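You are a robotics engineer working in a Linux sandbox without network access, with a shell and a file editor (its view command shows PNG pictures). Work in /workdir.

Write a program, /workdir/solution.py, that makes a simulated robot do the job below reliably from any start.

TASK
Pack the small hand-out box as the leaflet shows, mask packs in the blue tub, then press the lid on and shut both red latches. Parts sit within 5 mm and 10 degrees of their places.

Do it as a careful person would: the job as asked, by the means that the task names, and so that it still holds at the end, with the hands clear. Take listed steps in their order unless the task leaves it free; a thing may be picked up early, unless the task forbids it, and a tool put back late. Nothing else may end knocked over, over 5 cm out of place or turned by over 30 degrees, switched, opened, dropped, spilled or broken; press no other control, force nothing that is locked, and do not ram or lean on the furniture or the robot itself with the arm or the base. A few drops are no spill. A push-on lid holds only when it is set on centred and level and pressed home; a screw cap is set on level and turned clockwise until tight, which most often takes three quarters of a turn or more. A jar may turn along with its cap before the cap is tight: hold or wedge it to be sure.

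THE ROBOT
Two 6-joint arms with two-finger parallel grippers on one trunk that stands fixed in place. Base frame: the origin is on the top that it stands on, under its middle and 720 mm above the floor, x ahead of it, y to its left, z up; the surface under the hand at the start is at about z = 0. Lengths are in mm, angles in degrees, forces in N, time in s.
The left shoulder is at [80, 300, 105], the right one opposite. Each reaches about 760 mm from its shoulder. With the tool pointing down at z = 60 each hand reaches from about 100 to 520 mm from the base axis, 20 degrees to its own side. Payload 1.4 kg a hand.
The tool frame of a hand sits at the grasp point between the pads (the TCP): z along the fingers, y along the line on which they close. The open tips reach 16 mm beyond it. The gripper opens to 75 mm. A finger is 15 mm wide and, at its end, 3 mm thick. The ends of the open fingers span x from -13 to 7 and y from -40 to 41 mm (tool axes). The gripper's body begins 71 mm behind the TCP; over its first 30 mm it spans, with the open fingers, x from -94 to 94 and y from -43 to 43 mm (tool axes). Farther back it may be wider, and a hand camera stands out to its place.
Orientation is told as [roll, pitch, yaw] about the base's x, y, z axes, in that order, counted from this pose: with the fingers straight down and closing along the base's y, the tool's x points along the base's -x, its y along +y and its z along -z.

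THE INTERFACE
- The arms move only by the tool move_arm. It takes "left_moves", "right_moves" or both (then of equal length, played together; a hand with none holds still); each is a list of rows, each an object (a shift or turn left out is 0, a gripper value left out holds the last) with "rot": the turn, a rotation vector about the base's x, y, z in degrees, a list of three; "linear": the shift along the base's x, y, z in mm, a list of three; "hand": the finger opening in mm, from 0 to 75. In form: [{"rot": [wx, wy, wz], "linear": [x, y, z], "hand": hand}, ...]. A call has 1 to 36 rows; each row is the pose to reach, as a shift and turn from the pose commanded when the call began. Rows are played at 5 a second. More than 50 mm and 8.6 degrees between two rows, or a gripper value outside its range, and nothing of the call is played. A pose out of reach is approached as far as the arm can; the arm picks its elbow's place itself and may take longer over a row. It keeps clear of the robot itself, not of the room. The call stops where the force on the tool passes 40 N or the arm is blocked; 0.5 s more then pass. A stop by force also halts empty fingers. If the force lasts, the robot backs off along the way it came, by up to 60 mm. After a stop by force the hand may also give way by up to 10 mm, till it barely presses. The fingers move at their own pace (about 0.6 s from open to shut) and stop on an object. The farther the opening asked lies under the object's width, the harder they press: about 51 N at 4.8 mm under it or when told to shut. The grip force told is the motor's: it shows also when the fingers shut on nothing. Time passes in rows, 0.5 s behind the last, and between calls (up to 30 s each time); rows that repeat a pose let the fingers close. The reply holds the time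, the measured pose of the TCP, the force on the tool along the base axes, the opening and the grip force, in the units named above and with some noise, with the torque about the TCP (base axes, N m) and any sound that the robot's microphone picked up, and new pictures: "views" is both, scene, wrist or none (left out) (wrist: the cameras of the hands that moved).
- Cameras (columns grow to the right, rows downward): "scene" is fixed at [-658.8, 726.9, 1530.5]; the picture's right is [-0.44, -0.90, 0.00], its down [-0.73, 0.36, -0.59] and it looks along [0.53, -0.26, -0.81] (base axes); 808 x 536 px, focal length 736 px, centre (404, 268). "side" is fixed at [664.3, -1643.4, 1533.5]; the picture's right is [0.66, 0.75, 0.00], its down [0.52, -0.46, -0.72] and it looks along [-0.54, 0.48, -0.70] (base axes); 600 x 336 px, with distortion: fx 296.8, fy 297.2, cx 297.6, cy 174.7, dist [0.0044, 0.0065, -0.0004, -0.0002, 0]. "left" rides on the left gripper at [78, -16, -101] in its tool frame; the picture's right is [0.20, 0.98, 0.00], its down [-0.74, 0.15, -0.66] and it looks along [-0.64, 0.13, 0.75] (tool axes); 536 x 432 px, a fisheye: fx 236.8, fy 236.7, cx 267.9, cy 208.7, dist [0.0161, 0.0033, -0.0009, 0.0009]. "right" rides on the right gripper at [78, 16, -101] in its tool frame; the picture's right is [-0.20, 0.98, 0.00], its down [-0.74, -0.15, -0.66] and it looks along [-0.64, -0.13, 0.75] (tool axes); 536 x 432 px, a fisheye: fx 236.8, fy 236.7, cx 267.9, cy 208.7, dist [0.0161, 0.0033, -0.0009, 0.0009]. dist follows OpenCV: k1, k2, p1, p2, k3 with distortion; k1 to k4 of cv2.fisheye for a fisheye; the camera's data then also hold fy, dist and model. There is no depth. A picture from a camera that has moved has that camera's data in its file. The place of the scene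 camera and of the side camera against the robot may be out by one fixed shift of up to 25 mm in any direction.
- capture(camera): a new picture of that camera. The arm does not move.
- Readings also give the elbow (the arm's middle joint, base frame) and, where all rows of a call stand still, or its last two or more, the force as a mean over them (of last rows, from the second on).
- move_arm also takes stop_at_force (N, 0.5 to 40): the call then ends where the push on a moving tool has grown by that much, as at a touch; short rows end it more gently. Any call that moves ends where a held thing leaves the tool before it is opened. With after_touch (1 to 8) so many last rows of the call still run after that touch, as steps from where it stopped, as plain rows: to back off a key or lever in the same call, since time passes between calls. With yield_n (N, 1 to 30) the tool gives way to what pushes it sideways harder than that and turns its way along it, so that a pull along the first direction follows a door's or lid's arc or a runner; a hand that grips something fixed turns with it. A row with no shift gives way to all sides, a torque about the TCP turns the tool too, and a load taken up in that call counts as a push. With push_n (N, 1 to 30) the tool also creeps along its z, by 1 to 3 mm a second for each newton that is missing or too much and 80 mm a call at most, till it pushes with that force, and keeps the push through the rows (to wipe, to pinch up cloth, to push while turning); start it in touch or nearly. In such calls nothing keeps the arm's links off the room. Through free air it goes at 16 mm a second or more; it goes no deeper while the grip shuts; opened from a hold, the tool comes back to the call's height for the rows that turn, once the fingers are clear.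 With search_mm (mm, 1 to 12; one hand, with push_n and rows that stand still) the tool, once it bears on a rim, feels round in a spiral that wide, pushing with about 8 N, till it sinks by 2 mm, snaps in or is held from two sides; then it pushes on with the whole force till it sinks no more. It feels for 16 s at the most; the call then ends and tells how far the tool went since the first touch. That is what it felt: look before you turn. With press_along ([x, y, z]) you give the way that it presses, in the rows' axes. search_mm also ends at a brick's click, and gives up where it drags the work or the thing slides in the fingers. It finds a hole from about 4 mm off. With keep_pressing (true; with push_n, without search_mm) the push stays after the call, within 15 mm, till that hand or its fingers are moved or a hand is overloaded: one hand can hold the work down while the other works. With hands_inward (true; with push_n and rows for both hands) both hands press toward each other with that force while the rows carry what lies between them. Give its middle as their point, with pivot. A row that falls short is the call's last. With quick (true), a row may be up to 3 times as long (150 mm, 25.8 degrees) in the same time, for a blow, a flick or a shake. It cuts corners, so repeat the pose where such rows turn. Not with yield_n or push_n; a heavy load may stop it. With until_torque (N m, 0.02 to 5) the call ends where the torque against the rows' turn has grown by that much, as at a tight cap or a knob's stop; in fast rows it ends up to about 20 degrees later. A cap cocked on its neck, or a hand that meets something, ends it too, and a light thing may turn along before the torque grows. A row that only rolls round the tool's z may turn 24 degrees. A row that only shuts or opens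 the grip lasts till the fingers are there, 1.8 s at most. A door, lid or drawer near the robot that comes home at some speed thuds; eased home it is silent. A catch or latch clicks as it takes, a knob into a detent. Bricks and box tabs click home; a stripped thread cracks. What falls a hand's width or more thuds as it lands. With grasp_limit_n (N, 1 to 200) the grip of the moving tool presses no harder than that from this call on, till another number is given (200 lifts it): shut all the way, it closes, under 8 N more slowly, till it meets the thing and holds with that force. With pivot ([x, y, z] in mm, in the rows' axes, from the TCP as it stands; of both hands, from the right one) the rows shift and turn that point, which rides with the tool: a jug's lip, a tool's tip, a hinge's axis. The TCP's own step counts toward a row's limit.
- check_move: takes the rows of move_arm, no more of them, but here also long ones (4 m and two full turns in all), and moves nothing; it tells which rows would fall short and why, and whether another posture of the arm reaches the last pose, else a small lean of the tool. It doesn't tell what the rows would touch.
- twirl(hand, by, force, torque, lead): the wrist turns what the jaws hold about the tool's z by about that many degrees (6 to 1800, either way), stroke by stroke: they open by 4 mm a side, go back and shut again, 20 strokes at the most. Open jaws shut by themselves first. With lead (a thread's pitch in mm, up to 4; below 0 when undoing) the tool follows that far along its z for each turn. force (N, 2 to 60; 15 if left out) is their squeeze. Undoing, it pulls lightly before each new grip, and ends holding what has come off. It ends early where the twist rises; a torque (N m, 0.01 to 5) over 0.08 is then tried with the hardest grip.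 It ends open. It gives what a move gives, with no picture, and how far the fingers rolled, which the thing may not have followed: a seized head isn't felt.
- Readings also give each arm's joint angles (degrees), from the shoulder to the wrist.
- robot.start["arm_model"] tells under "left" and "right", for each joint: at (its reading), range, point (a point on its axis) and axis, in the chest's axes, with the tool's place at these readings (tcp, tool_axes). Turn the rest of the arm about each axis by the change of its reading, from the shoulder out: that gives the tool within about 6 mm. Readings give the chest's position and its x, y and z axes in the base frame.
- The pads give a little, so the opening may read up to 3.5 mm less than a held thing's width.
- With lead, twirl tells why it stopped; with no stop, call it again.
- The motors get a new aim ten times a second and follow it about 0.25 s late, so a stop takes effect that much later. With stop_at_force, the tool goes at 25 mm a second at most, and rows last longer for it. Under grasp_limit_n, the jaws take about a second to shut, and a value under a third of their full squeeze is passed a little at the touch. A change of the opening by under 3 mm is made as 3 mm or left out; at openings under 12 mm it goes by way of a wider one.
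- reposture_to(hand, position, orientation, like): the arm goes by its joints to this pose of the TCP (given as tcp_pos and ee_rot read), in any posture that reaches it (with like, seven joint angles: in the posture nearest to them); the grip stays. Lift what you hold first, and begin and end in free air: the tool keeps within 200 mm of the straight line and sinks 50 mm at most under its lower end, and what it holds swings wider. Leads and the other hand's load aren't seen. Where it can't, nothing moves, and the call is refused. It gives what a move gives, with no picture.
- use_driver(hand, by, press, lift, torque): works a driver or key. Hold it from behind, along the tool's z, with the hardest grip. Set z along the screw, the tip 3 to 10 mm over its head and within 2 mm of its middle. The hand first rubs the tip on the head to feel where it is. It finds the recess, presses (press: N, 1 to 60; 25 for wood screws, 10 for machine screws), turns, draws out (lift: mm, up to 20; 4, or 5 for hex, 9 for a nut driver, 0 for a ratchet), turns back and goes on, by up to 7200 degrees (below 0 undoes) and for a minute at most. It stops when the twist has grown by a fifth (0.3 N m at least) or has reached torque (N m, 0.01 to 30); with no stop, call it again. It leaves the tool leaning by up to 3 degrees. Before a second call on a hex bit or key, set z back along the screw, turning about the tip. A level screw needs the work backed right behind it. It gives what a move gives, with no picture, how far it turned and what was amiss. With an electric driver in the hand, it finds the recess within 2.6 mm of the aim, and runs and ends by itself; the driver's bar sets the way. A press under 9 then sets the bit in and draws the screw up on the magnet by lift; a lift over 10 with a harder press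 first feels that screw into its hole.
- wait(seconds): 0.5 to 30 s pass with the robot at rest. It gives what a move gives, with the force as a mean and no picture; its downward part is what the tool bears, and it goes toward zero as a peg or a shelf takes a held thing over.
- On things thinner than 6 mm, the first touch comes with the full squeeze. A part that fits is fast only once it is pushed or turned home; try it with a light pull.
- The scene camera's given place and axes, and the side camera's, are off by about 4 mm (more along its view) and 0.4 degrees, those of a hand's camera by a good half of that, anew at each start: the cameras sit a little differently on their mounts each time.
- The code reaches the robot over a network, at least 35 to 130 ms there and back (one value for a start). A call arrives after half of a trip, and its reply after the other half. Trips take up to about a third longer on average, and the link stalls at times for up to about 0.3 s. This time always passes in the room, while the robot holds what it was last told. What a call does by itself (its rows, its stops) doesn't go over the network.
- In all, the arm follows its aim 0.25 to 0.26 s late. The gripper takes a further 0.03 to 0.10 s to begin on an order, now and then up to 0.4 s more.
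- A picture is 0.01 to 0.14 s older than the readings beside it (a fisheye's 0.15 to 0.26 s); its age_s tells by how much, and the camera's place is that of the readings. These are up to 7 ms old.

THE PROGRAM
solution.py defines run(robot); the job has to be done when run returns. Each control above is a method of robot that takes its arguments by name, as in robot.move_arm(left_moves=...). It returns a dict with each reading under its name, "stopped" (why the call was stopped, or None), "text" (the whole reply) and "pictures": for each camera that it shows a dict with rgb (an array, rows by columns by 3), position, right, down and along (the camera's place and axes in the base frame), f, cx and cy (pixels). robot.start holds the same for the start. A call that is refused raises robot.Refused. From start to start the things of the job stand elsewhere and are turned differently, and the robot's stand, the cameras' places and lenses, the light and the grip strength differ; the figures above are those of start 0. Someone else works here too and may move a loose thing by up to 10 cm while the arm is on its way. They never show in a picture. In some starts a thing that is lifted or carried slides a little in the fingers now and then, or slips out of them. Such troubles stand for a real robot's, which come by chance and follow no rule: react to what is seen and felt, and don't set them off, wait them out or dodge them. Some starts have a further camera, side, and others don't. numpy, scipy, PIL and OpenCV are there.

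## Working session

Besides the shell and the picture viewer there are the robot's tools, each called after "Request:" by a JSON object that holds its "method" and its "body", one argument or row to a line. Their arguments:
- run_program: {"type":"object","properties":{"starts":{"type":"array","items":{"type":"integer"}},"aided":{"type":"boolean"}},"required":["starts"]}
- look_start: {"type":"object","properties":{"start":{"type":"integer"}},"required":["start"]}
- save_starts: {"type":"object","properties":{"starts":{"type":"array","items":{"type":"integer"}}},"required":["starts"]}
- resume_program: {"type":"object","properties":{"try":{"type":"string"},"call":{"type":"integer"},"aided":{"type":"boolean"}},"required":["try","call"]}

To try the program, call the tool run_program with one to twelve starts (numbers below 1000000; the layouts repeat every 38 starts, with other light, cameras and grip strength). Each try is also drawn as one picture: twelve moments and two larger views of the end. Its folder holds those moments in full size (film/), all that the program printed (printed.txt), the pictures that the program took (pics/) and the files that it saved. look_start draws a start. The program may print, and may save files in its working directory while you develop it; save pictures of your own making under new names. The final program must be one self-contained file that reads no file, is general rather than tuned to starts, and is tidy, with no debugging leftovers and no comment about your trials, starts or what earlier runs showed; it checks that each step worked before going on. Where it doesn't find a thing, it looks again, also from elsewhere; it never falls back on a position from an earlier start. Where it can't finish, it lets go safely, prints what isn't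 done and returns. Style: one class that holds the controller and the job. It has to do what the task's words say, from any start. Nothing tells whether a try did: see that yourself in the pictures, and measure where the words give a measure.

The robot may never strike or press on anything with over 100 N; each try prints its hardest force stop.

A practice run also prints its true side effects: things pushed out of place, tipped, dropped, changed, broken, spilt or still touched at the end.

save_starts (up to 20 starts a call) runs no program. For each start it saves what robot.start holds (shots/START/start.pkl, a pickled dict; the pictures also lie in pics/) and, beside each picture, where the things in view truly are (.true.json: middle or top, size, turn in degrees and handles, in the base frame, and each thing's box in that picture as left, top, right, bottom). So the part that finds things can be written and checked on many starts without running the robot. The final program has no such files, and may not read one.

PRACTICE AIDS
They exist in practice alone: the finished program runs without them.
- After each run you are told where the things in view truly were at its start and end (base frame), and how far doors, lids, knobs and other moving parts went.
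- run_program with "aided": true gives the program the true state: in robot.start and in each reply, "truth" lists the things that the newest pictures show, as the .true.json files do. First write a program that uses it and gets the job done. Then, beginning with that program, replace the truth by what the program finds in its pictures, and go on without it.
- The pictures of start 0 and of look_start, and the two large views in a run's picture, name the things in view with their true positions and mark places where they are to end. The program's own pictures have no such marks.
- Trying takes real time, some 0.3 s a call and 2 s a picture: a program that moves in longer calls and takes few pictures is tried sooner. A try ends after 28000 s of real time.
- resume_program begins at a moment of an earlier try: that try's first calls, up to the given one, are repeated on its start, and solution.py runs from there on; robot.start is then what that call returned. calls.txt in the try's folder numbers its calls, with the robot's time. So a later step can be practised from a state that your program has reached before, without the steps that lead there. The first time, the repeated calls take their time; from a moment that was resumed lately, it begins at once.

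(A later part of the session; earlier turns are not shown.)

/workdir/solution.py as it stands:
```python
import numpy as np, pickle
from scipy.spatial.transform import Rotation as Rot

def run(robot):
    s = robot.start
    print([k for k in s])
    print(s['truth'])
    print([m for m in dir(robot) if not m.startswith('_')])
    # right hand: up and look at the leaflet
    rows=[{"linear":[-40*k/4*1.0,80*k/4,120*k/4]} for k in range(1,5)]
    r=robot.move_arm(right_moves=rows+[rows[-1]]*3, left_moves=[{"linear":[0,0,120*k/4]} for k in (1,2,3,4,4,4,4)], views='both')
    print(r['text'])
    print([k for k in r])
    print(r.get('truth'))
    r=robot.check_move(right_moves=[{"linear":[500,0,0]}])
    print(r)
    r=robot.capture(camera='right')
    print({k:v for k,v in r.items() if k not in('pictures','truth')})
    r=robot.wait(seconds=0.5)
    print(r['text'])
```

```bash
mkdir -p /workdir/dev; cd /workdir/dev; cat > geo.py <<'EOF'
import numpy as np
import cv2
from scipy.spatial.transform import Rotation as Rot

DOWN = np.diag([-1.0, 1.0, -1.0])

def rotv(v):
    return Rot.from_rotvec(np.radians(np.asarray(v, float))).as_matrix()

def vec(R):
    return np.degrees(Rot.from_matrix(R).as_rotvec())

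def pose(p=(0, 0, 0), R=None):
    T = np.eye(4)
    T[:3, 3] = p
    if R is not None:
        T[:3, :3] = R
    return T

def flat(x, y, yaw, z=0.0):
    return pose((x, y, z), rotv((0, 0, yaw)))

def inv(T):
    return pose(-T[:3, :3].T @ T[:3, 3], T[:3, :3].T)

def apply(T, P):
    return np.asarray(P, float) @ T[:3, :3].T + T[:3, 3]

def wrap(a, period=360.0):
    return (a + period / 2) % period - period / 2

def tool_pose(r, hand):
    return pose(r[hand + '_tcp_pos'], Rot.from_euler('xyz', r[hand + '_ee_rot'], degrees=True).as_matrix() @ DOWN)

def cam_pose(p):
    R = np.column_stack([p['right'], p['down'], p['along']])
    U, _, V = np.linalg.svd(R)
    return pose(p['position'], U @ V)

def poe(m, q, chest):
    T = np.eye(4)
    for a, p, ax, qq in zip(m['at'], m['point'], m['axis'], q):
        ax = np.array(ax)
        if not ax.any():
            continue
        R = rotv(ax / np.linalg.norm(ax) * (qq - a))
        T = T @ pose(np.array(p) - R @ p, R)
    return pose(chest) @ T @ pose(m['tcp'], np.array(m['tool_axes']).T)
EOF
python3 -c "
from geo import *
import pickle
np.set_printoptions(precision=2,suppress=True)
for s in (0,3,5,7):
  d=pickle.load(open(f'../shots/{s}/start.pkl','rb'))
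  for h in ('left','right'):
    m=d['arm_model'][h]
    T=tool_pose(d,h)
    C=inv(T)@cam_pose(d['pictures'][h])
    print(s,h,C[:3,3],vec(C[:3,:3]))
    # zero config
    q=[0,0,0,90,90,90,0]
    Ts=np.eye(4); pts=[]
    for a,p,ax,qq in zip(m['at'],m['point'],m['axis'],q):
        ax=np.array(ax)
        if not ax.any(): continue
        pts.append((apply(Ts,p),Ts[:3,:3]@ax))
        R=rotv(ax/np.linalg.norm(ax)*(qq-a)); Ts=Ts@pose(np.array(p)-R@p,R)
    if s in (0,5):
      for p,ax in pts: print('   ',p,ax)
      print(poe(m,q,[0,0,0])[:3].ravel(), d['chest position'],d['chest axes'])
"

```

```text
0 left [ 78.85 -16.27 -99.31] [-34.36 -27.88  74.77]
    [ 60.  300.  -40.9] [ 0.  0. -1.]
    [ 80.   299.99   0.  ] [-0.  1.  0.]
    [ 79.96 299.99 264.08] [-0.  1. -0.]
    [324.93 300.03 324.05] [-0.  1.  0.]
    [364.42 300.01 249.98] [ 1.  0. -0.]
    [324.98 300.02 214.74] [ 0. -0.  1.]
[ -1.    -0.    -0.   280.89  -0.     1.     0.   300.05   0.     0.
  -1.    83.73] [-0.0, -0.0, 105.1] [[1.0, 0.0, 0.0], [0.0, 1.0, 0.0], [0.0, 0.0, 1.0]]
0 right [  77.76   16.19 -100.54] [-29.45 -36.14  96.84]
    [  60.  -300.   -40.9] [0. 0. 1.]
    [  80.   -299.98    0.  ] [-0.  1.  0.]
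    [  79.95 -299.96  264.03] [-0.  1. -0.]
    [ 325.01 -299.91  323.99] [-0.  1. -0.]
    [ 364.51 -299.98  249.97] [-1. -0.  0.]
    [ 325.03 -300.02  214.68] [-0.  0. -1.]
[  -1.     -0.     -0.    280.98   -0.      1.      0.   -300.01    0.
    0.     -1.     83.72] [-0.0, -0.0, 105.1] [[1.0, 0.0, 0.0], [0.0, 1.0, 0.0], [0.0, 0.0, 1.0]]
3 left [ 78.04 -15.44 -99.48] [-34.23 -27.94  74.66]
3 right [  78.01   15.98 -100.96] [-29.4  -36.22  96.85]
5 left [ 78.37 -16.3  -99.28] [-34.27 -27.96  74.66]
    [ 60.  300.  -40.9] [ 0.  0. -1.]
    [ 80.   299.97   0.  ] [-0.  1.  0.]
    [ 79.95 299.95 264.03] [-0.  1.  0.]
    [324.94 300.02 324.08] [-0.  1.  0.]
    [364.45 300.06 250.01] [1. 0. 0.]
    [324.93 299.99 214.78] [-0. -0.  1.]
[ -1.     0.     0.   281.01   0.     1.     0.   300.    -0.    -0.
  -1.    83.77] [-0.1, 0.2, 104.9] [[1.0, 0.0, 0.0], [0.0, 1.0, 0.0], [0.0, 0.0, 1.0]]
5 right [  78.54   17.02 -101.  ] [-29.35 -36.23  96.82]
    [  60.  -300.   -40.9] [0. 0. 1.]
    [  79.96 -299.97    0.  ] [-0.  1.  0.]
    [  79.98 -300.    264.07] [-0.  1.  0.]
    [ 324.98 -299.96  324.01] [-0.  1. -0.]
    [ 364.54 -299.96  250.09] [-1. -0. -0.]
    [ 325.02 -300.03  214.71] [ 0.  0. -1.]
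[  -1.     -0.      0.    281.04   -0.      1.      0.   -300.01   -0.
    0.     -1.     83.72] [-0.1, 0.2, 104.9] [[1.0, 0.0, 0.0], [0.0, 1.0, 0.0], [0.0, 0.0, 1.0]]
7 left [ 77.76 -15.91 -99.23] [-34.37 -28.02  74.81]
7 right [  78.2    15.24 -101.13] [-29.47 -36.26  96.96]
```

```bash
cd /workdir/dev; cat > kin.py <<'EOF'
from geo import *
SIDE = {'left': 1.0, 'right': -1.0}
LOW = np.array([-148.0, -88, 2, -88, 2, -118])
HIGH = np.array([173.0, 118, 175, 88, 178, 118])
UPPER, FORE, WRIST, HAND, CRANK = 264.0, np.array([245.0, 60.0]), 74.0, 166.3, 44.0

def rx(a):
    c, s = np.cos(np.radians(a)), np.sin(np.radians(a))
    return np.array([[1, 0, 0], [0, c, -s], [0, s, c]])
def ry(a):
    c, s = np.cos(np.radians(a)), np.sin(np.radians(a))
    return np.array([[c, 0, s], [0, 1, 0], [-s, 0, c]])
def rz(a):
    c, s = np.cos(np.radians(a)), np.sin(np.radians(a))
    return np.array([[c, -s, 0], [s, c, 0], [0, 0, 1]])

def chain(hand, q):
    """Joint points, joint axes and the tool's pose at the joint angles q."""
    s = SIDE[hand]
    R1 = rz(-s * q[0])
    p1 = np.array([60.0, 300 * s, 105.0])
    p2 = p1 + R1[:, 0] * 20
    R2 = R1 @ ry(q[1])
    p3 = p2 + R2[:, 2] * UPPER
    R3 = R2 @ ry(q[2] - 90)
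    p4 = p3 + R3[:, 0] * FORE[0] + R3[:, 2] * FORE[1]
    R4 = R3 @ ry(q[3] - 90)
    p5 = p4 - R4[:, 2] * WRIST
    R5 = R4 @ rx(s * (q[4] - 90))
    R = R5 @ rz(s * q[5]) @ DOWN
    T = pose(p5 + R[:, 2] * HAND + R[:, 0] * CRANK, R)
    axes = [-s * R1[:, 2], R1[:, 1], R1[:, 1], R1[:, 1], s * R4[:, 0], s * R5[:, 2]]
    return np.array([p1, p2, p3, p4, p5, p5]), np.array(axes), T

def fk(hand, q):
    return chain(hand, q)[2]

def ik(hand, T):
    s = SIDE[hand]
    R = T[:3, :3]
    w = T[:3, 3] - R[:, 2] * HAND - R[:, 0] * CRANK - (60.0, 300 * s, 105.0)
    yaw = np.degrees(np.arctan2(w[1], w[0]))
    M = rz(-yaw) @ R @ DOWN
    pitch = np.degrees(np.arctan2(M[0, 2], M[2, 2]))
    roll = np.degrees(np.arcsin(np.clip(-M[1, 2], -1, 1)))
    turn = np.degrees(np.arctan2(M[1, 0], M[1, 1]))
    r = np.hypot(w[0], w[1]) - 20 + WRIST * np.sin(np.radians(pitch))
    z = w[2] + WRIST * np.cos(np.radians(pitch))
    d, f = np.hypot(r, z), np.hypot(*FORE)
    c = (UPPER ** 2 + d * d - f * f) / (2 * UPPER * d)
    if abs(c) > 1:
        return None
    q2 = np.degrees(np.arctan2(r, z) - np.arccos(c))
    er, ez = r - UPPER * np.sin(np.radians(q2)), z - UPPER * np.cos(np.radians(q2))
    fore = np.degrees(np.arctan2(FORE[1], FORE[0]) - np.arctan2(ez, er))
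    return np.array([-s * yaw, q2, fore - q2 + 90, pitch - fore + 90, 90 + s * roll, s * turn])

def margin(q):
    return -99.0 if q is None else float(min((q - LOW).min(), (HIGH - q).min()))

def joints(r, hand):
    return np.delete(np.array(r[hand + '_joint angles'], float), 2)
EOF
python3 -c "
from kin import *
import pickle
np.set_printoptions(precision=2,suppress=True,linewidth=200)
for s in (0,3,5,7,8):
  d=pickle.load(open(f'../shots/{s}/start.pkl','rb'))
  for h in ('left','right'):
    q=joints(d,h); T=tool_pose(d,h); E=inv(T)@fk(h,q)
    print(s,h,E[:3,3],vec(E[:3,:3]),ik(h,T)-q)
for pitch in (0,-5,-10,-15,-20,-30,-45):
  print('pitch',pitch)
  for turn in (0,90):
    row=[]
    for r in range(60,700,40):
        zs=[z for z in range(0,500,5) if margin(ik('left',pose((60+r,300,z),ry(pitch)@rz(turn)@DOWN)))>1]
        row.append('%d:%s'%(r,('%d-%d'%(min(zs),max(zs)) if zs and min(zs)>0 else max(zs) if zs else '-')))
    print('  ',turn,' '.join(row))
"

```

```text
0 left [ 0.26 -0.26  0.34] [0.   0.11 0.1 ] [-0.05 -0.04 -0.04 -0.03  0.01  0.05]
0 right [ 0.22 -0.33  0.21] [-0.    0.11  0.  ] [ 0.05 -0.05  0.   -0.06  0.01  0.05]
3 left [-0.07  0.03  0.11] [ 0.   0.1 -0. ] [ 0.01 -0.12  0.13 -0.11  0.01  0.01]
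3 right [ 0.52 -0.09  0.16] [-0.   0.1  0. ] [ 0.01  0.03 -0.1  -0.04  0.    0.01]
5 left [-0.24  0.41 -0.23] [ 0.01 -0.1   0.  ] [0.07 0.03 0.02 0.04 0.01 0.07]
5 right [-0.02  0.07 -0.1 ] [ 0.08  0.   -0.  ] [-0.04  0.07 -0.05  0.05 -0.05 -0.04]
7 left [-0.14 -0.06  0.09] [-0.01 -0.03  0.  ] [-0.02  0.02 -0.03  0.05  0.01 -0.02]
7 right [-0.03 -0.43 -0.17] [-0.   0.   0.1] [ 0.08 -0.01  0.06 -0.05  0.   -0.02]
8 left [ 0.42 -0.14  0.31] [0.03 0.07 0.  ] [ 0.01  0.03 -0.11  0.01 -0.01  0.01]
8 right [ 0.24 -0.3   0.29] [-0.   0.1  0. ] [ 0.05 -0.04 -0.03 -0.04  0.    0.05]
pitch 0
   0 60:115 100:140 140:160 180:170 220:175 260:170 300:160 340:145 380:120 420:85 460:25 500:- 540:- 580:- 620:- 660:-
   90 60:90 100:120 140:145 180:160 220:170 260:175 300:170 340:160 380:145 420:125 460:90 500:30 540:- 580:- 620:- 660:-
pitch -5
   0 60:120 100:150 140:170 180:185 220:190 260:190 300:185 340:170 380:150 420:120 460:75 500:- 540:- 580:- 620:- 660:-
   90 60:90 100:130 140:155 180:175 220:190 260:195 300:195 340:190 380:175 420:155 460:125 500:80 540:- 580:- 620:- 660:-
pitch -10
   0 60:125 100:160 140:185 180:200 220:210 260:210 300:210 340:195 380:180 420:155 460:115 500:45 540:- 580:- 620:- 660:-
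   90 60:90 100:135 140:170 180:195 220:210 260:215 300:220 340:215 380:205 420:190 460:160 500:120 540:55 580:- 620:- 660:-
pitch -15
   0 60:135 100:175 140:200 180:220 220:230 260:235 300:230 340:220 380:205 420:185 460:150 500:90 540:- 580:- 620:- 660:-
   90 60:80 100:145 140:185 180:210 220:230 260:240 300:245 340:240 380:235 420:220 460:195 500:160 540:105 580:0 620:- 660:-
pitch -20
   0 60:140 100:185 140:215 180:235 220:250 260:255 300:255 340:245 380:235 420:215 460:180 500:135 540:55 580:- 620:- 660:-
   90 60:65 100:145 140:200 180:230 220:250 260:260 300:270 340:270 380:260 420:250 460:225 500:195 540:145 580:65 620:- 660:-
pitch -30
   0 60:10-160 100:215 140:250 180:275 220:290 260:300 300:300 340:295 380:285 420:270 460:240 500:200 540:145 580:65 620:- 660:-
   90 60:35 100:125 140:225 180:270 220:295 260:310 300:320 340:320 380:315 420:305 460:290 500:260 540:220 580:160 620:80 660:-
pitch -45
   0 60:- 100:65-280 140:320 180:345 220:360 260:370 300:375 340:370 380:360 420:345 460:320 500:290 540:250 580:200 620:135 660:25
   90 60:40 100:50 140:10-225 180:20-335 220:15-375 260:390 300:400 340:405 380:400 420:390 460:370 500:345 540:310 580:270 620:215 660:140
```

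```bash
cd /workdir/dev; cat > cam.py <<'EOF'
from kin import *
class Cam:
    def __init__(self, p, T=None):
        self.rgb = p.get('rgb')
        self.T = cam_pose(p) if T is None else T
        self.f = np.array([p['f'], p.get('fy', p['f'])])
        self.c = np.array([p['cx'], p['cy']])
        self.k = np.array(p.get('dist', [0, 0, 0, 0]))
        self.fish = p.get('model') == 'fisheye'
    def pix(self, Q):
        if not self.fish:
            return Q[..., :2] / Q[..., 2:] * self.f + self.c
        r = np.hypot(Q[..., 0], Q[..., 1]) + 1e-9
        t = np.arctan2(r, Q[..., 2]); t2 = t * t; k = self.k
        td = t * (1 + t2 * (k[0] + t2 * (k[1] + t2 * (k[2] + t2 * k[3]))))
        return Q[..., :2] * (td / r)[..., None] * self.f + self.c
    def project(self, P, T=None):
        return self.pix(apply(inv(self.T if T is None else T), P))
    def rays(self, uv):
        m = (np.asarray(uv, float) - self.c) / self.f
        if not self.fish:
            d = np.concatenate([m, np.ones(m.shape[:-1] + (1,))], -1)
            return d / np.linalg.norm(d, axis=-1, keepdims=True)
        td = np.hypot(m[..., 0], m[..., 1]) + 1e-9
        t = td.copy(); k = self.k
        for _ in range(6):
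            t2 = t * t
            t = td / (1 + t2 * (k[0] + t2 * (k[1] + t2 * (k[2] + t2 * k[3]))))
        return np.concatenate([m * (np.sin(t) / td)[..., None], np.cos(t)[..., None]], -1)
    def hit(self, uv, z, T=None):
        T = self.T if T is None else T
        d = self.rays(uv) @ T[:3, :3].T
        return T[:3, 3] + d * ((z - T[2, 3]) / d[..., 2])[..., None]
EOF
cat > ex1.py <<'EOF'
from cam import *
import pickle
class X:
    def __init__(s, robot):
        s.robot = robot; s.r = robot.start
        s.cmd = {h: tool_pose(s.r, h) for h in SIDE}
        s.log = [dict(r=s.r, cmd=dict(s.cmd), tag='start')]
    def go(s, h, T, views='none', hold=2, width=None, tag='', **kw):
        q0, q1 = ik(h, s.cmd[h]), ik(h, T)
        for n in range(1, 60):
            Ts = [fk(h, q0 + (q1 - q0) * k / n) for k in range(n + 1)]
            if all(np.linalg.norm(a[:3, 3] - b[:3, 3]) < 45 and np.linalg.norm(vec(a[:3, :3] @ b[:3, :3].T)) < 8 for a, b in zip(Ts, Ts[1:])): break
        Ts = Ts[1:] + [T] * hold
        while Ts:
            part, Ts = Ts[:36], Ts[36:]
            c = s.cmd[h]
            rows = [dict(linear=(t[:3, 3] - c[:3, 3]).tolist(), rot=vec(t[:3, :3] @ c[:3, :3].T).tolist()) for t in part]
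            if width is not None:
                for row in rows: row['hand'] = width
            s.r = s.robot.move_arm(**{h + '_moves': rows}, views='none' if Ts else views, **kw)
            s.cmd[h] = part[-1]
            s.log.append(dict(r=s.r, cmd=dict(s.cmd), tag=tag, hand=h))
            if s.r['stopped'] or 'reach' in s.r['text']: print(tag, s.r['text'])
        return s.r
    def save(s):
        pickle.dump(s.log, open('log.pkl', 'wb'))
def polar(h, yaw, r, z, pitch=0, roll=0, turn=0):
    R = rz(yaw)
    return pose(np.array([60, 300 * SIDE[h], z]) + R[:, 0] * r, R @ ry(pitch) @ rx(roll) @ rz(turn) @ DOWN)
EOF
cat > run1.py <<'EOF'
from ex1 import *
def run(robot):
    x = X(robot)
    L = [(0,300,250,-25,0,0),(-54,300,250,-25,0,0),(-54,280,170,-3,0,0),(-54,370,125,0,0,0),(-54,340,160,-3,0,60),(-54,340,160,-3,0,-40),
         (-54,380,140,-3,0,100),(-50,380,200,-15,0,-100),(-30,420,180,-17,0,0),(-30,470,120,-17,0,0),(-30,500,150,-17,0,90),(-30,500,150,-17,0,-90),(12,420,180,-17,0,0),(12,480,120,-17,0,0),(12,500,150,-17,0,-90),(12,500,150,-17,0,90),(20,250,160,0,0,0),(60,300,250,-25,0,0)]
    x.go('right', polar('right', -30, 300, 200, -15))
    for a in L:
        T = polar('left', *a); print(a, margin(ik('left', T)))
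        if margin(ik('left', T))>0.5: x.go('left', T, 'wrist', hold=3, tag=str(a))
    Rr = [(0,300,250,-25,0,0),(5,380,230,-45,0,0),(5,420,170,-50,0,0),(54,300,250,-25,0,0),(54,280,170,-3,0,0),(54,370,125,0,0,0),(54,340,160,-3,0,60),(54,340,160,-3,0,-40),(35,330,110,0,0,0),(0,200,140,0,0,0),(-30,380,120,0,0,0)]
    for a in Rr:
        T = polar('right', *a); print(a, margin(ik('right', T)))
        if margin(ik('right', T))>0.5: x.go('right', T, 'wrist', hold=3, tag=str(a))
    x.save()
EOF
cat > build.py <<'EOF'
import re, sys, os
seen = set()
def load(name):
    if name in seen: return ''
    seen.add(name)
    out = []
    for line in open(f'/workdir/dev/{name}.py'):
        m = re.match(r'from (\w+) import \*', line)
        out.append(load(m.group(1)) if m and os.path.exists(f'/workdir/dev/{m.group(1)}.py') else line)
    return ''.join(out)
open('/workdir/solution.py', 'w').write(load(sys.argv[1]))
EOF
python3 build.py run1
```

```text
(no output)
```

Request:
{"method": "run_program", "body": {
  "starts": [3],
  "aided": true
}}

```text
start 3: the program ran to its end; ended at 91 s after 30 calls; force stops 0; side effects: none; picture: runs/005_start3/film.png
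truly, at the start (base frame, mm): hand-out box middle [275.0, 5.0, 38.0], turned -84.0 degrees; mask tub middle [528.0, 49.0, 22.0], turned 160.0 degrees; face mask pack middle [195.0, 203.0, 28.0], turned 176.0 degrees; pocket wipes pack middle [471.0, -215.0, 28.0], turned -152.0 degrees; pocket gel bottle middle [487.0, -327.0, 33.0], turned 21.0 degrees; face mask pack middle [330.0, 292.0, 28.0], turned 21.0 degrees; pocket wipes pack middle [170.0, -250.0, 28.0], turned -172.0 degrees; pocket gel bottle middle [449.0, -434.0, 33.0], turned -21.0 degrees; face mask pack middle [302.0, 345.0, 28.0], turned 2.0 degrees; pocket wipes pack middle [206.0, -513.0, 28.0], turned -45.0 degrees; pocket gel bottle middle [540.0, -348.0, 33.0], turned -177.0 degrees; face mask pack middle [351.0, 546.0, 28.0], turned -92.0 degrees; pocket wipes pack middle [287.0, -305.0, 28.0], turned 154.0 degrees; pocket gel bottle middle [321.0, -464.0, 33.0], turned -95.0 degrees; face mask pack middle [171.0, 371.0, 28.0], turned -9.0 degrees; pocket wipes pack middle [406.0, -567.0, 28.0], turned -27.0 degrees
truly, at the end (base frame, mm): hand-out box middle [275.0, 5.0, 38.0], turned -84.0 degrees; mask tub middle [528.0, 49.0, 22.0], turned 160.0 degrees; face mask pack middle [195.0, 203.0, 28.0], turned 176.0 degrees; pocket wipes pack middle [471.0, -215.0, 28.0], turned -152.0 degrees; pocket gel bottle middle [487.0, -327.0, 33.0], turned 21.0 degrees; face mask pack middle [330.0, 292.0, 28.0], turned 21.0 degrees; pocket wipes pack middle [170.0, -250.0, 28.0], turned -172.0 degrees; pocket gel bottle middle [449.0, -434.0, 33.0], turned -21.0 degrees; face mask pack middle [302.0, 345.0, 28.0], turned 2.0 degrees; pocket wipes pack middle [206.0, -513.0, 28.0], turned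 -45.0 degrees; pocket gel bottle middle [540.0, -348.0, 33.0], turned -177.0 degrees; face mask pack middle [351.0, 546.0, 28.0], turned -92.0 degrees; pocket wipes pack middle [287.0, -305.0, 28.0], turned 154.0 degrees; pocket gel bottle middle [321.0, -464.0, 33.0], turned -95.0 degrees; face mask pack middle [171.0, 371.0, 28.0], turned -9.0 degrees; pocket wipes pack middle [406.0, -567.0, 28.0], turned -27.0 degrees
(0, 300, 250, -25, 0, 0) 9.01587378721078
(-54, 300, 250, -25, 0, 0) 9.01587378721078
(-54, 280, 170, -3, 0, 0) 4.048630852183592
(-54, 370, 125, 0, 0, 0) 2.7254573068790506
(-54, 340, 160, -3, 0, 60) 4.3193270213903645
(-54, 340, 160, -3, 0, -40) 3.217376771587084
(-54, 380, 140, -3, 0, 100) 8.601228599820857
(-50, 380, 200, -15, 0, -100) 11.483584518783687
(-30, 420, 180, -17, 0, 0) 7.3799330755092
(-30, 470, 120, -17, 0, 0) 14.50802606429302
(-30, 500, 150, -17, 0, 90) 11.768244492163674
(-30, 500, 150, -17, 0, -90) 11.768244492163646
(12, 420, 180, -17, 0, 0) 7.379933075509186
(12, 480, 120, -17, 0, 0) 11.320510847972514
(12, 500, 150, -17, 0, -90) 11.768244492163689
(12, 500, 150, -17, 0, 90) 11.768244492163674
(20, 250, 160, 0, 0, 0) 4.385558521550948
(60, 300, 250, -25, 0, 0) 9.01587378721078
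(0, 300, 250, -25, 0, 0) 9.01587378721078
(5, 380, 230, -45, 0, 0) 42.288465907738306
(5, 420, 170, -50, 0, 0) 64.19577868879054
(54, 300, 250, -25, 0, 0) 9.01587378721078
(54, 280, 170, -3, 0, 0) 4.048630852183592
(54, 370, 125, 0, 0, 0) 2.7254573068790506
(54, 340, 160, -3, 0, 60) 4.319327021390393
(54, 340, 160, -3, 0, -40) 3.217376771587084
(35, 330, 110, 0, 0, 0) 11.374055347621805
(0, 200, 140, 0, 0, 0) 8.856568395031715
(-30, 380, 120, 0, 0, 0) 2.229332798911784
```

```bash
cd /workdir; ls runs/005_start3; cat runs/005_start3/calls.txt | tr '\n' ';'; cd dev; cat > vw.py <<'EOF'
from cam import *
import pickle
np.set_printoptions(precision=2,suppress=True,linewidth=200)
def sheet(ims, name, cols=3, labels=None):
    ims=[np.ascontiguousarray(i) for i in ims]
    if labels is not None:
        for i,l in zip(ims,labels): cv2.putText(i,str(l),(4,18),0,0.6,(255,255,0),2)
    while len(ims)%cols: ims.append(np.zeros_like(ims[0]))
    cv2.imwrite('/workdir/v/'+name+'.png',np.vstack([np.hstack(ims[i:i+cols]) for i in range(0,len(ims),cols)])[:,:,::-1])
EOF
python3 -c "
from vw import *
log=pickle.load(open('../runs/005_start3/log.pkl','rb'))
ims=[];lab=[]
for i,e in enumerate(log[1:],1):
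    h=e['hand']; r=e['r']; T=tool_pose(r,h); c=e['cmd'][h]
    print(i,h,e['tag'],T[:3,3]-c[:3,3],joints(r,h)-ik(h,c),r[h+'_ft_force'])
    if h in r['pictures']: ims.append(r['pictures'][h]['rgb']); lab.append(i)
sheet(ims[:9],'a',3,lab[:9]); sheet(ims[9:18],'b',3,lab[9:18]); sheet(ims[18:],'c',3,lab[18:])
"
```

```text
calls.txt
film
film.png
log.pkl
pics
printed.txt
solution.py
1 2.0 s move_arm;2 4.1 s move_arm;3 6.7 s move_arm;4 8.6 s move_arm;5 10.4 s move_arm;6 13.2 s move_arm;7 17.1 s move_arm;8 21.9 s move_arm;9 28.2 s move_arm;10 32.4 s move_arm;11 34.0 s move_arm;12 37.7 s move_arm;13 43.5 s move_arm;14 48.2 s move_arm;15 49.8 s move_arm;16 53.5 s move_arm;17 59.3 s move_arm;18 62.8 s move_arm;19 65.2 s move_arm;20 67.2 s move_arm;21 69.1 s move_arm;22 70.7 s move_arm;23 73.8 s move_arm;24 75.6 s move_arm;25 77.4 s move_arm;26 80.3 s move_arm;27 84.1 s move_arm;28 85.9 s move_arm;29 88.4 s move_arm;30 90.8 s move_arm;1 right  [-1.01  1.   -2.1 ] [0.2  0.05 0.44 0.01 0.5  0.8 ] [2.5, -0.8, 2.4]
2 left (0, 300, 250, -25, 0, 0) [ 0.9  0.2 -1. ] [-0.2   0.27  0.02 -0.08 -0.3   0.1 ] [2.5, 0.4, 1.3]
3 left (-54, 300, 250, -25, 0, 0) [ 0.46 -0.79 -0.1 ] [-0.2   0.17 -0.08 -0.08 -0.2   0.5 ] [1.8, -2.8, 3.3]
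4 left (-54, 280, 170, -3, 0, 0) [ 0.12 -0.78  1.  ] [-0.2  -0.19 -0.06 -0.15 -0.4   0.2 ] [-1.1, 0.2, 1.5]
5 left (-54, 370, 125, 0, 0, 0) [ 1.02  0.34 -0.4 ] [-0.4  -0.59  0.96 -0.97 -0.4  -0.2 ] [-2.6, 4.6, -1.9]
6 left (-54, 340, 160, -3, 0, 60) [-0.75  0.37 -1.2 ] [ 0.06  0.29 -0.02  0.22  0.02 -0.75] [3.1, -4.6, 1.6]
7 left (-54, 340, 160, -3, 0, -40) [-0.95 -0.53 -0.4 ] [-0.03 -0.1   0.17 -0.18 -0.33  0.57] [0.3, -0.5, 0.3]
8 left (-54, 380, 140, -3, 0, 100) [-0.86  1.53 -0.5 ] [-0.01 -0.   -0.02  0.3   0.15 -0.41] [-0.8, 1.5, -2.4]
9 left (-50, 380, 200, -15, 0, -100) [-1.06  1.1  -1.9 ] [-0.09  0.39 -0.2   0.48 -0.23  0.66] [0.1, 1.0, -1.1]
10 left (-30, 420, 180, -17, 0, 0) [ 1.77 -0.1   0.7 ] [ 0.1  -0.05 -0.13 -0.32  0.4  -0.3 ] [-5.6, 2.8, -3.7]
11 left (-30, 470, 120, -17, 0, 0) [-3.73  1.7   0.4 ] [ 0.2  -0.8   1.2  -0.09  0.4  -0.2 ] [-6.5, 3.8, -2.8]
12 left (-30, 500, 150, -17, 0, 90) [1.69 0.3  0.3 ] [ 0.07  0.63 -1.17  0.47  0.43 -0.47] [2.7, -2.5, 2.6]
13 left (-30, 500, 150, -17, 0, -90) [-0.51  0.6  -1.6 ] [-0.17  0.13 -0.07  0.17 -0.33  0.37] [-1.6, 2.1, -1.9]
14 left (12, 420, 180, -17, 0, 0) [ 2.48  1.28 -0.8 ] [ 0.    0.65 -0.93  0.18  0.2  -0.6 ] [6.1, 1.5, 2.9]
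15 left (12, 480, 120, -17, 0, 0) [3.29 2.   1.3 ] [-0.1   1.   -2.02  0.52  0.2  -0.6 ] [-7.6, -1.0, -2.2]
16 left (12, 500, 150, -17, 0, -90) [ 0.73 -0.36 -1.3 ] [-0.07  0.63 -0.87  0.37 -0.43  0.57] [-4.3, 0.3, -1.7]
17 left (12, 500, 150, -17, 0, 90) [-0.47  0.54 -1.4 ] [-0.03  0.33 -0.47  0.37  0.23 -0.57] [6.2, 1.0, 1.8]
18 left (20, 250, 160, 0, 0, 0) [ 1.48 -1.71 -0.8 ] [ 0.2   0.32 -0.1  -0.01 -0.2   0.8 ] [1.6, 0.5, 1.1]
19 left (60, 300, 250, -25, 0, 0) [-1.   -1.11 -2.3 ] [-0.1   0.27  0.22  0.42 -0.3  -0.5 ] [0.0, 0.2, -1.1]
20 right (0, 300, 250, -25, 0, 0) [0.5 2.1 0.5] [ 0.3  -0.23  0.12 -0.28 -0.2   0.  ] [1.6, -0.6, 1.4]
21 right (5, 380, 230, -45, 0, 0) [-4.15  0.28 -1.4 ] [ 0.   -0.29  0.2   0.89 -0.2  -0.1 ] [3.7, -0.6, 3.3]
22 right (5, 420, 170, -50, 0, 0) [-2.6   1.19  1.3 ] [ 0.1  -0.2  -0.29  0.9  -0.2  -0.1 ] [1.1, -1.1, 2.3]
23 right (54, 300, 250, -25, 0, 0) [-2.04  1.99 -0.1 ] [ 0.5  -0.33  0.52 -0.58 -0.1  -0.1 ] [-0.8, -2.3, -4.0]
24 right (54, 280, 170, -3, 0, 0) [ 1.72  1.28 -0.1 ] [ 0.1  -0.19  0.24 -0.75  0.4   0.  ] [0.2, 0.6, 1.7]
25 right (54, 370, 125, 0, 0, 0) [ 0.02 -1.44 -0.1 ] [-0.   -0.69  1.06 -0.67  0.4   0.4 ] [-0.5, -1.0, -0.6]
26 right (54, 340, 160, -3, 0, 60) [-0.65 -1.67 -1.1 ] [-0.06 -0.01  0.28  0.12  0.08  0.55] [3.3, 4.4, 0.9]
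27 right (54, 340, 160, -3, 0, -40) [0.75 0.53 0.3 ] [ 0.13 -0.   -0.23 -0.08  0.43 -0.27] [-4.2, -3.7, -2.5]
28 right (35, 330, 110, 0, 0, 0) [-2.52  0.22  1.3 ] [ 0.3  -0.27  0.2   0.27  0.2   0.6 ] [0.8, 0.8, 1.3]
29 right (0, 200, 140, 0, 0, 0) [ 1.4  0.  -0.3] [ 0.2   0.27 -0.23 -0.14  0.4   0.7 ] [2.7, 0.5, 1.7]
30 right (-30, 380, 120, 0, 0, 0) [ 0.41  1.3  -0.4 ] [ 0.3  -0.52  0.89 -0.77  0.4   0.5 ] [2.7, -0.6, 1.7]
```

View /workdir/v/a.png

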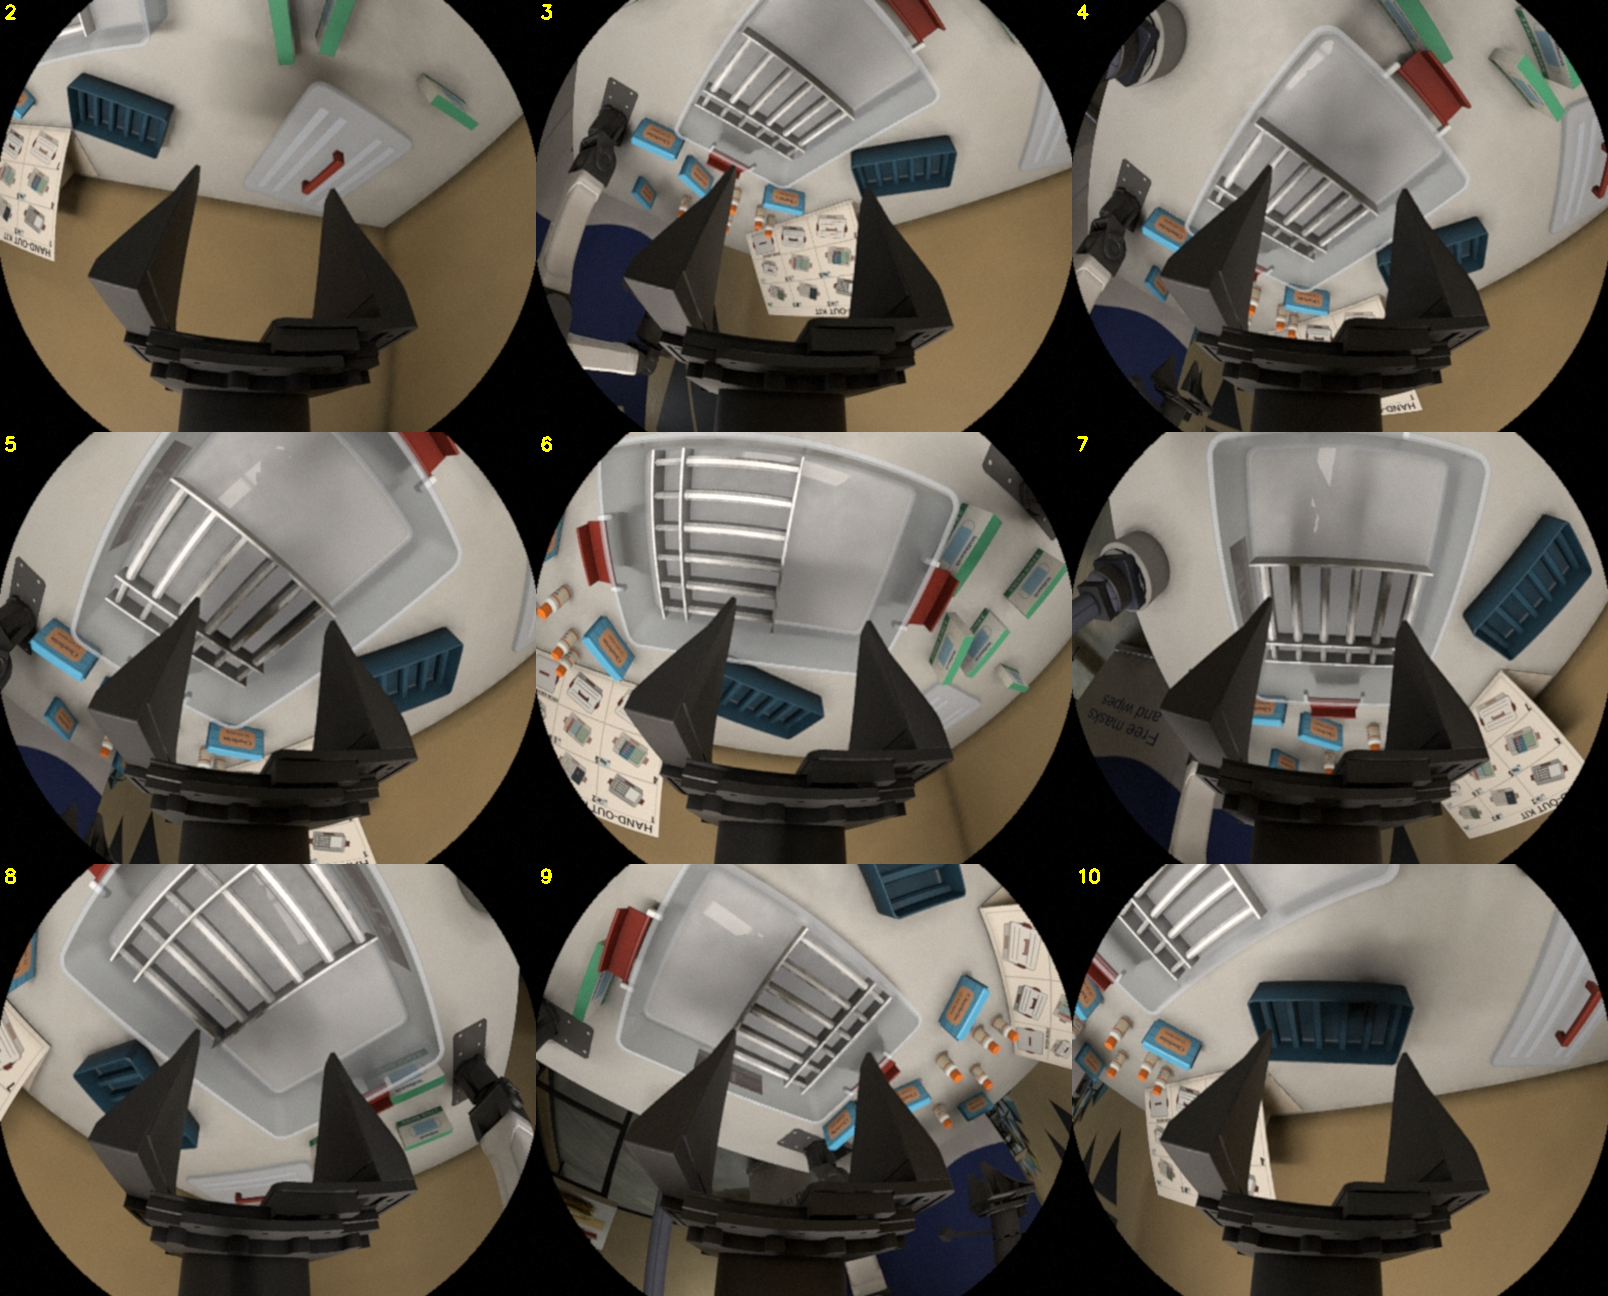

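View /workdir/v/b.png

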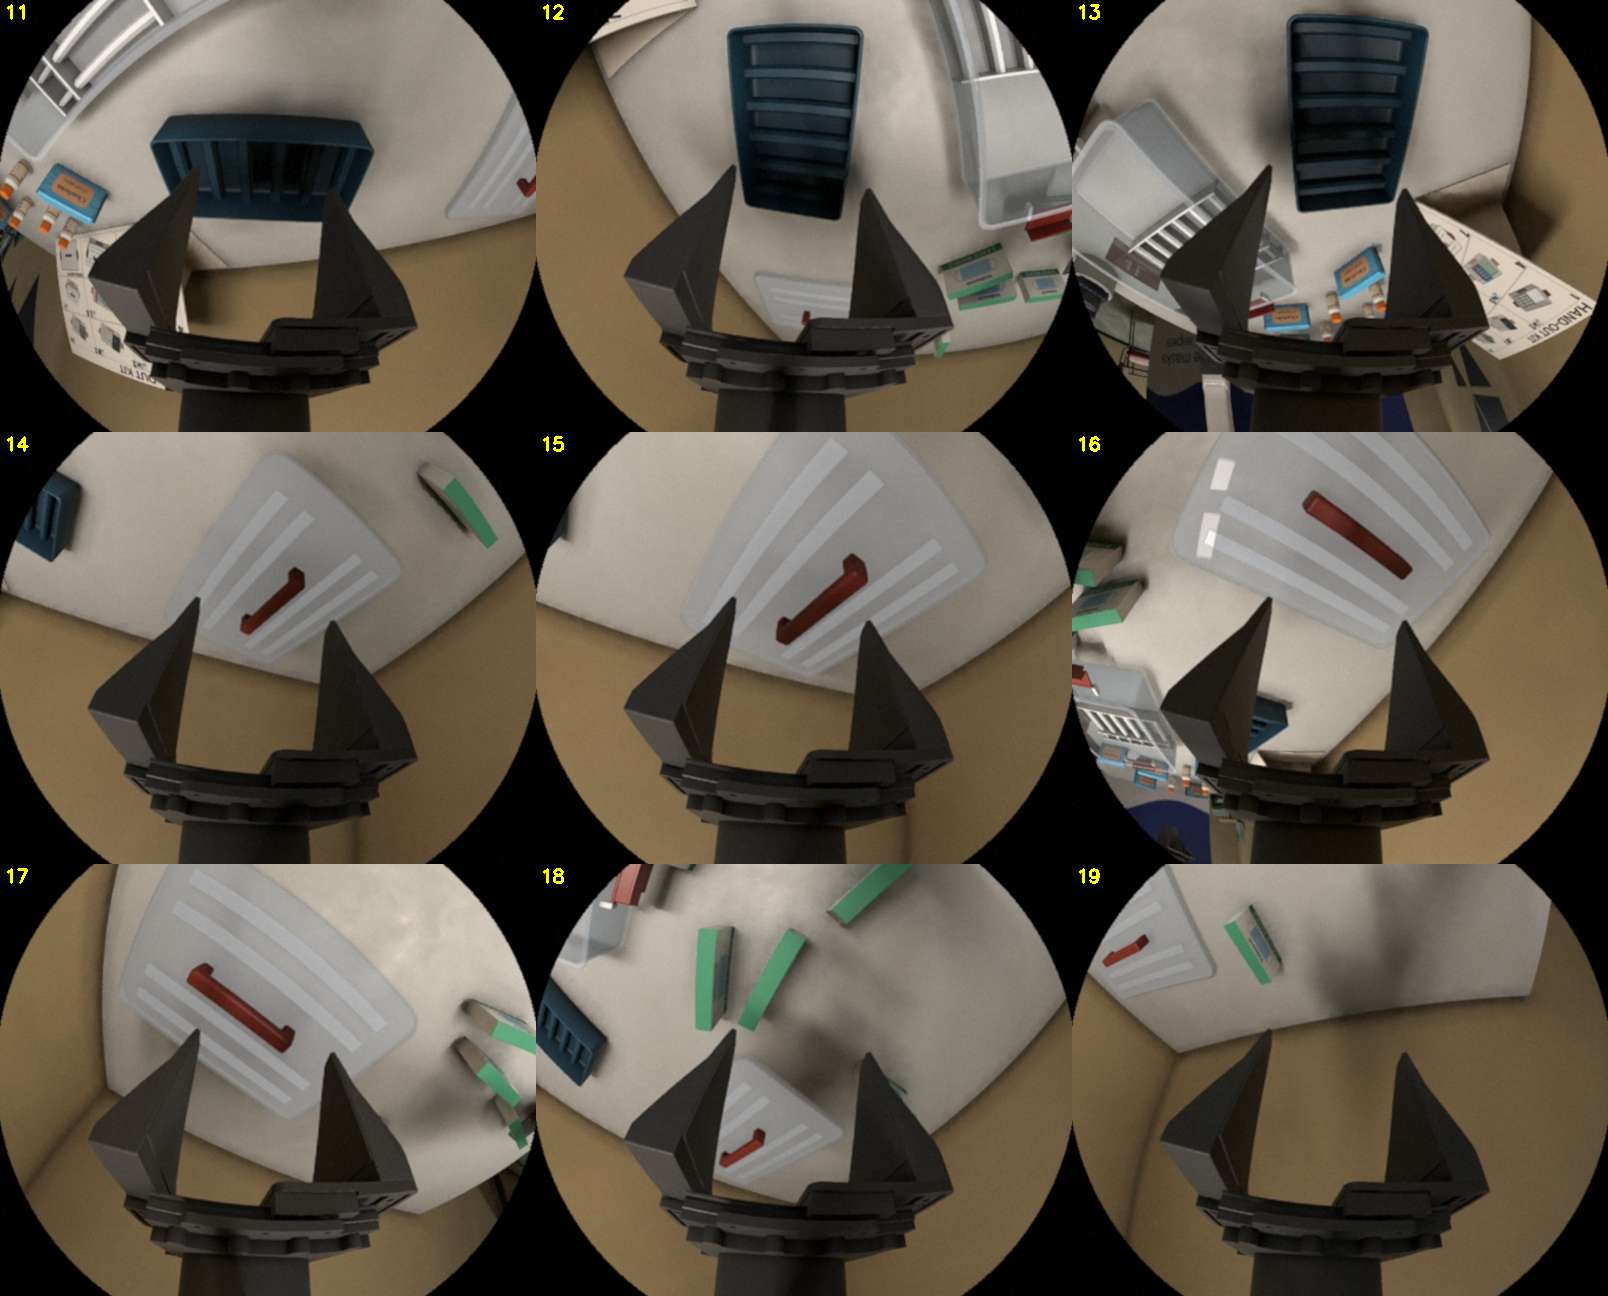

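View /workdir/v/c.png

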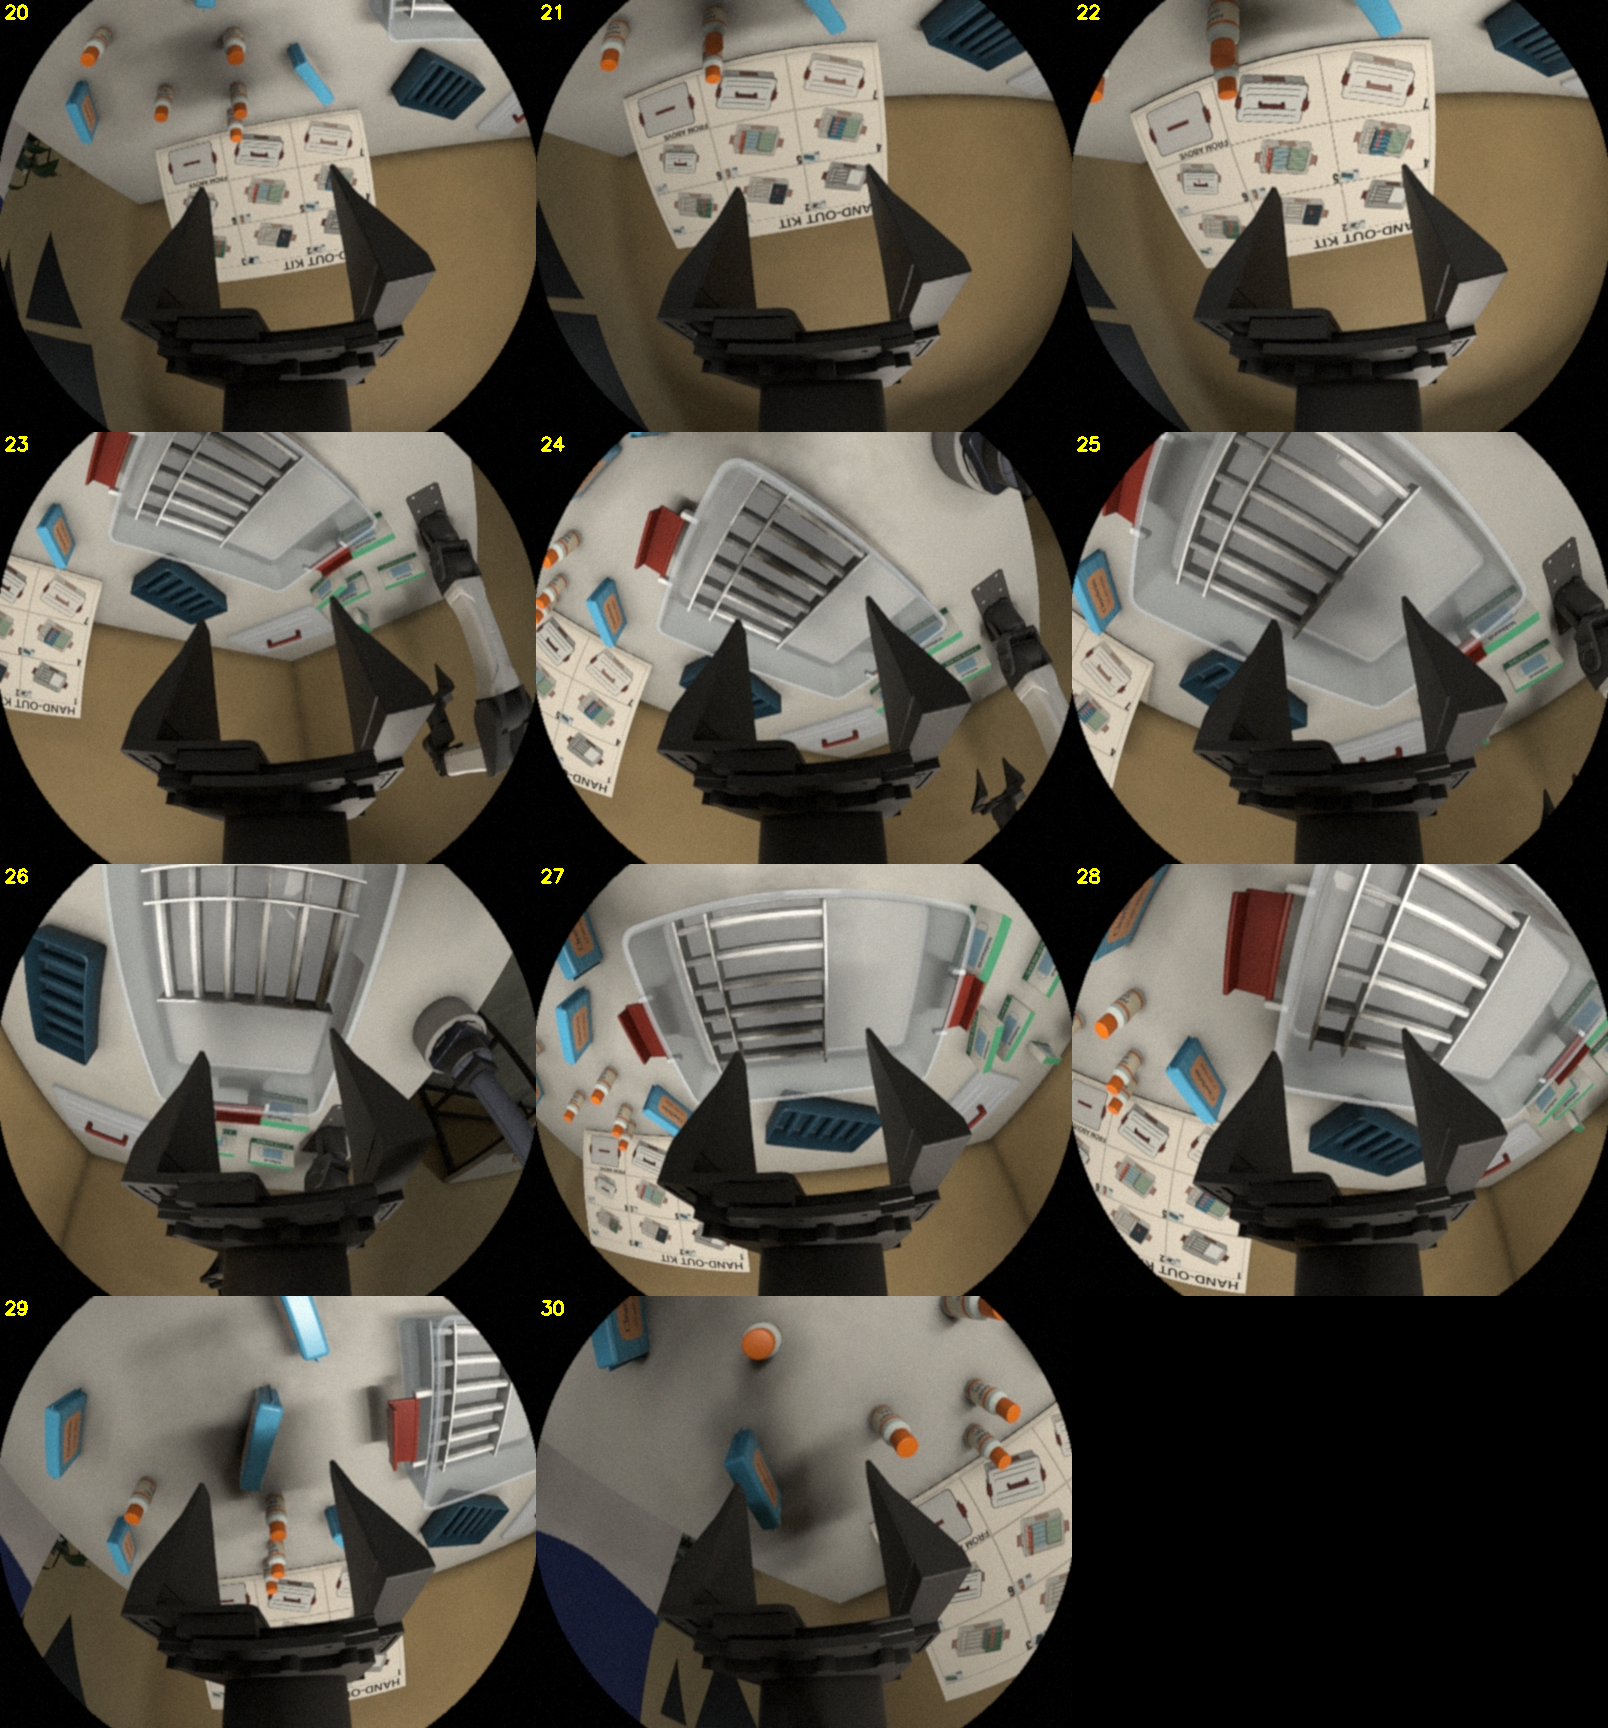

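```bash
cd /workdir/dev; python3 -c "
from vw import *
log=pickle.load(open('../runs/005_start3/log.pkl','rb'))
def crop(i,x0,y0,w,h,k):
    e=log[i]; return cv2.resize(e['r']['pictures'][e['hand']]['rgb'][y0:y0+h,x0:x0+w],None,fx=k,fy=k,interpolation=cv2.INTER_CUBIC)
sheet([crop(6,30,0,400,240,2),crop(28,130,0,400,240,2),crop(8,40,0,400,240,2),crop(5,60,20,400,240,2)],'a',2)
"
```

```text
(no output)
```

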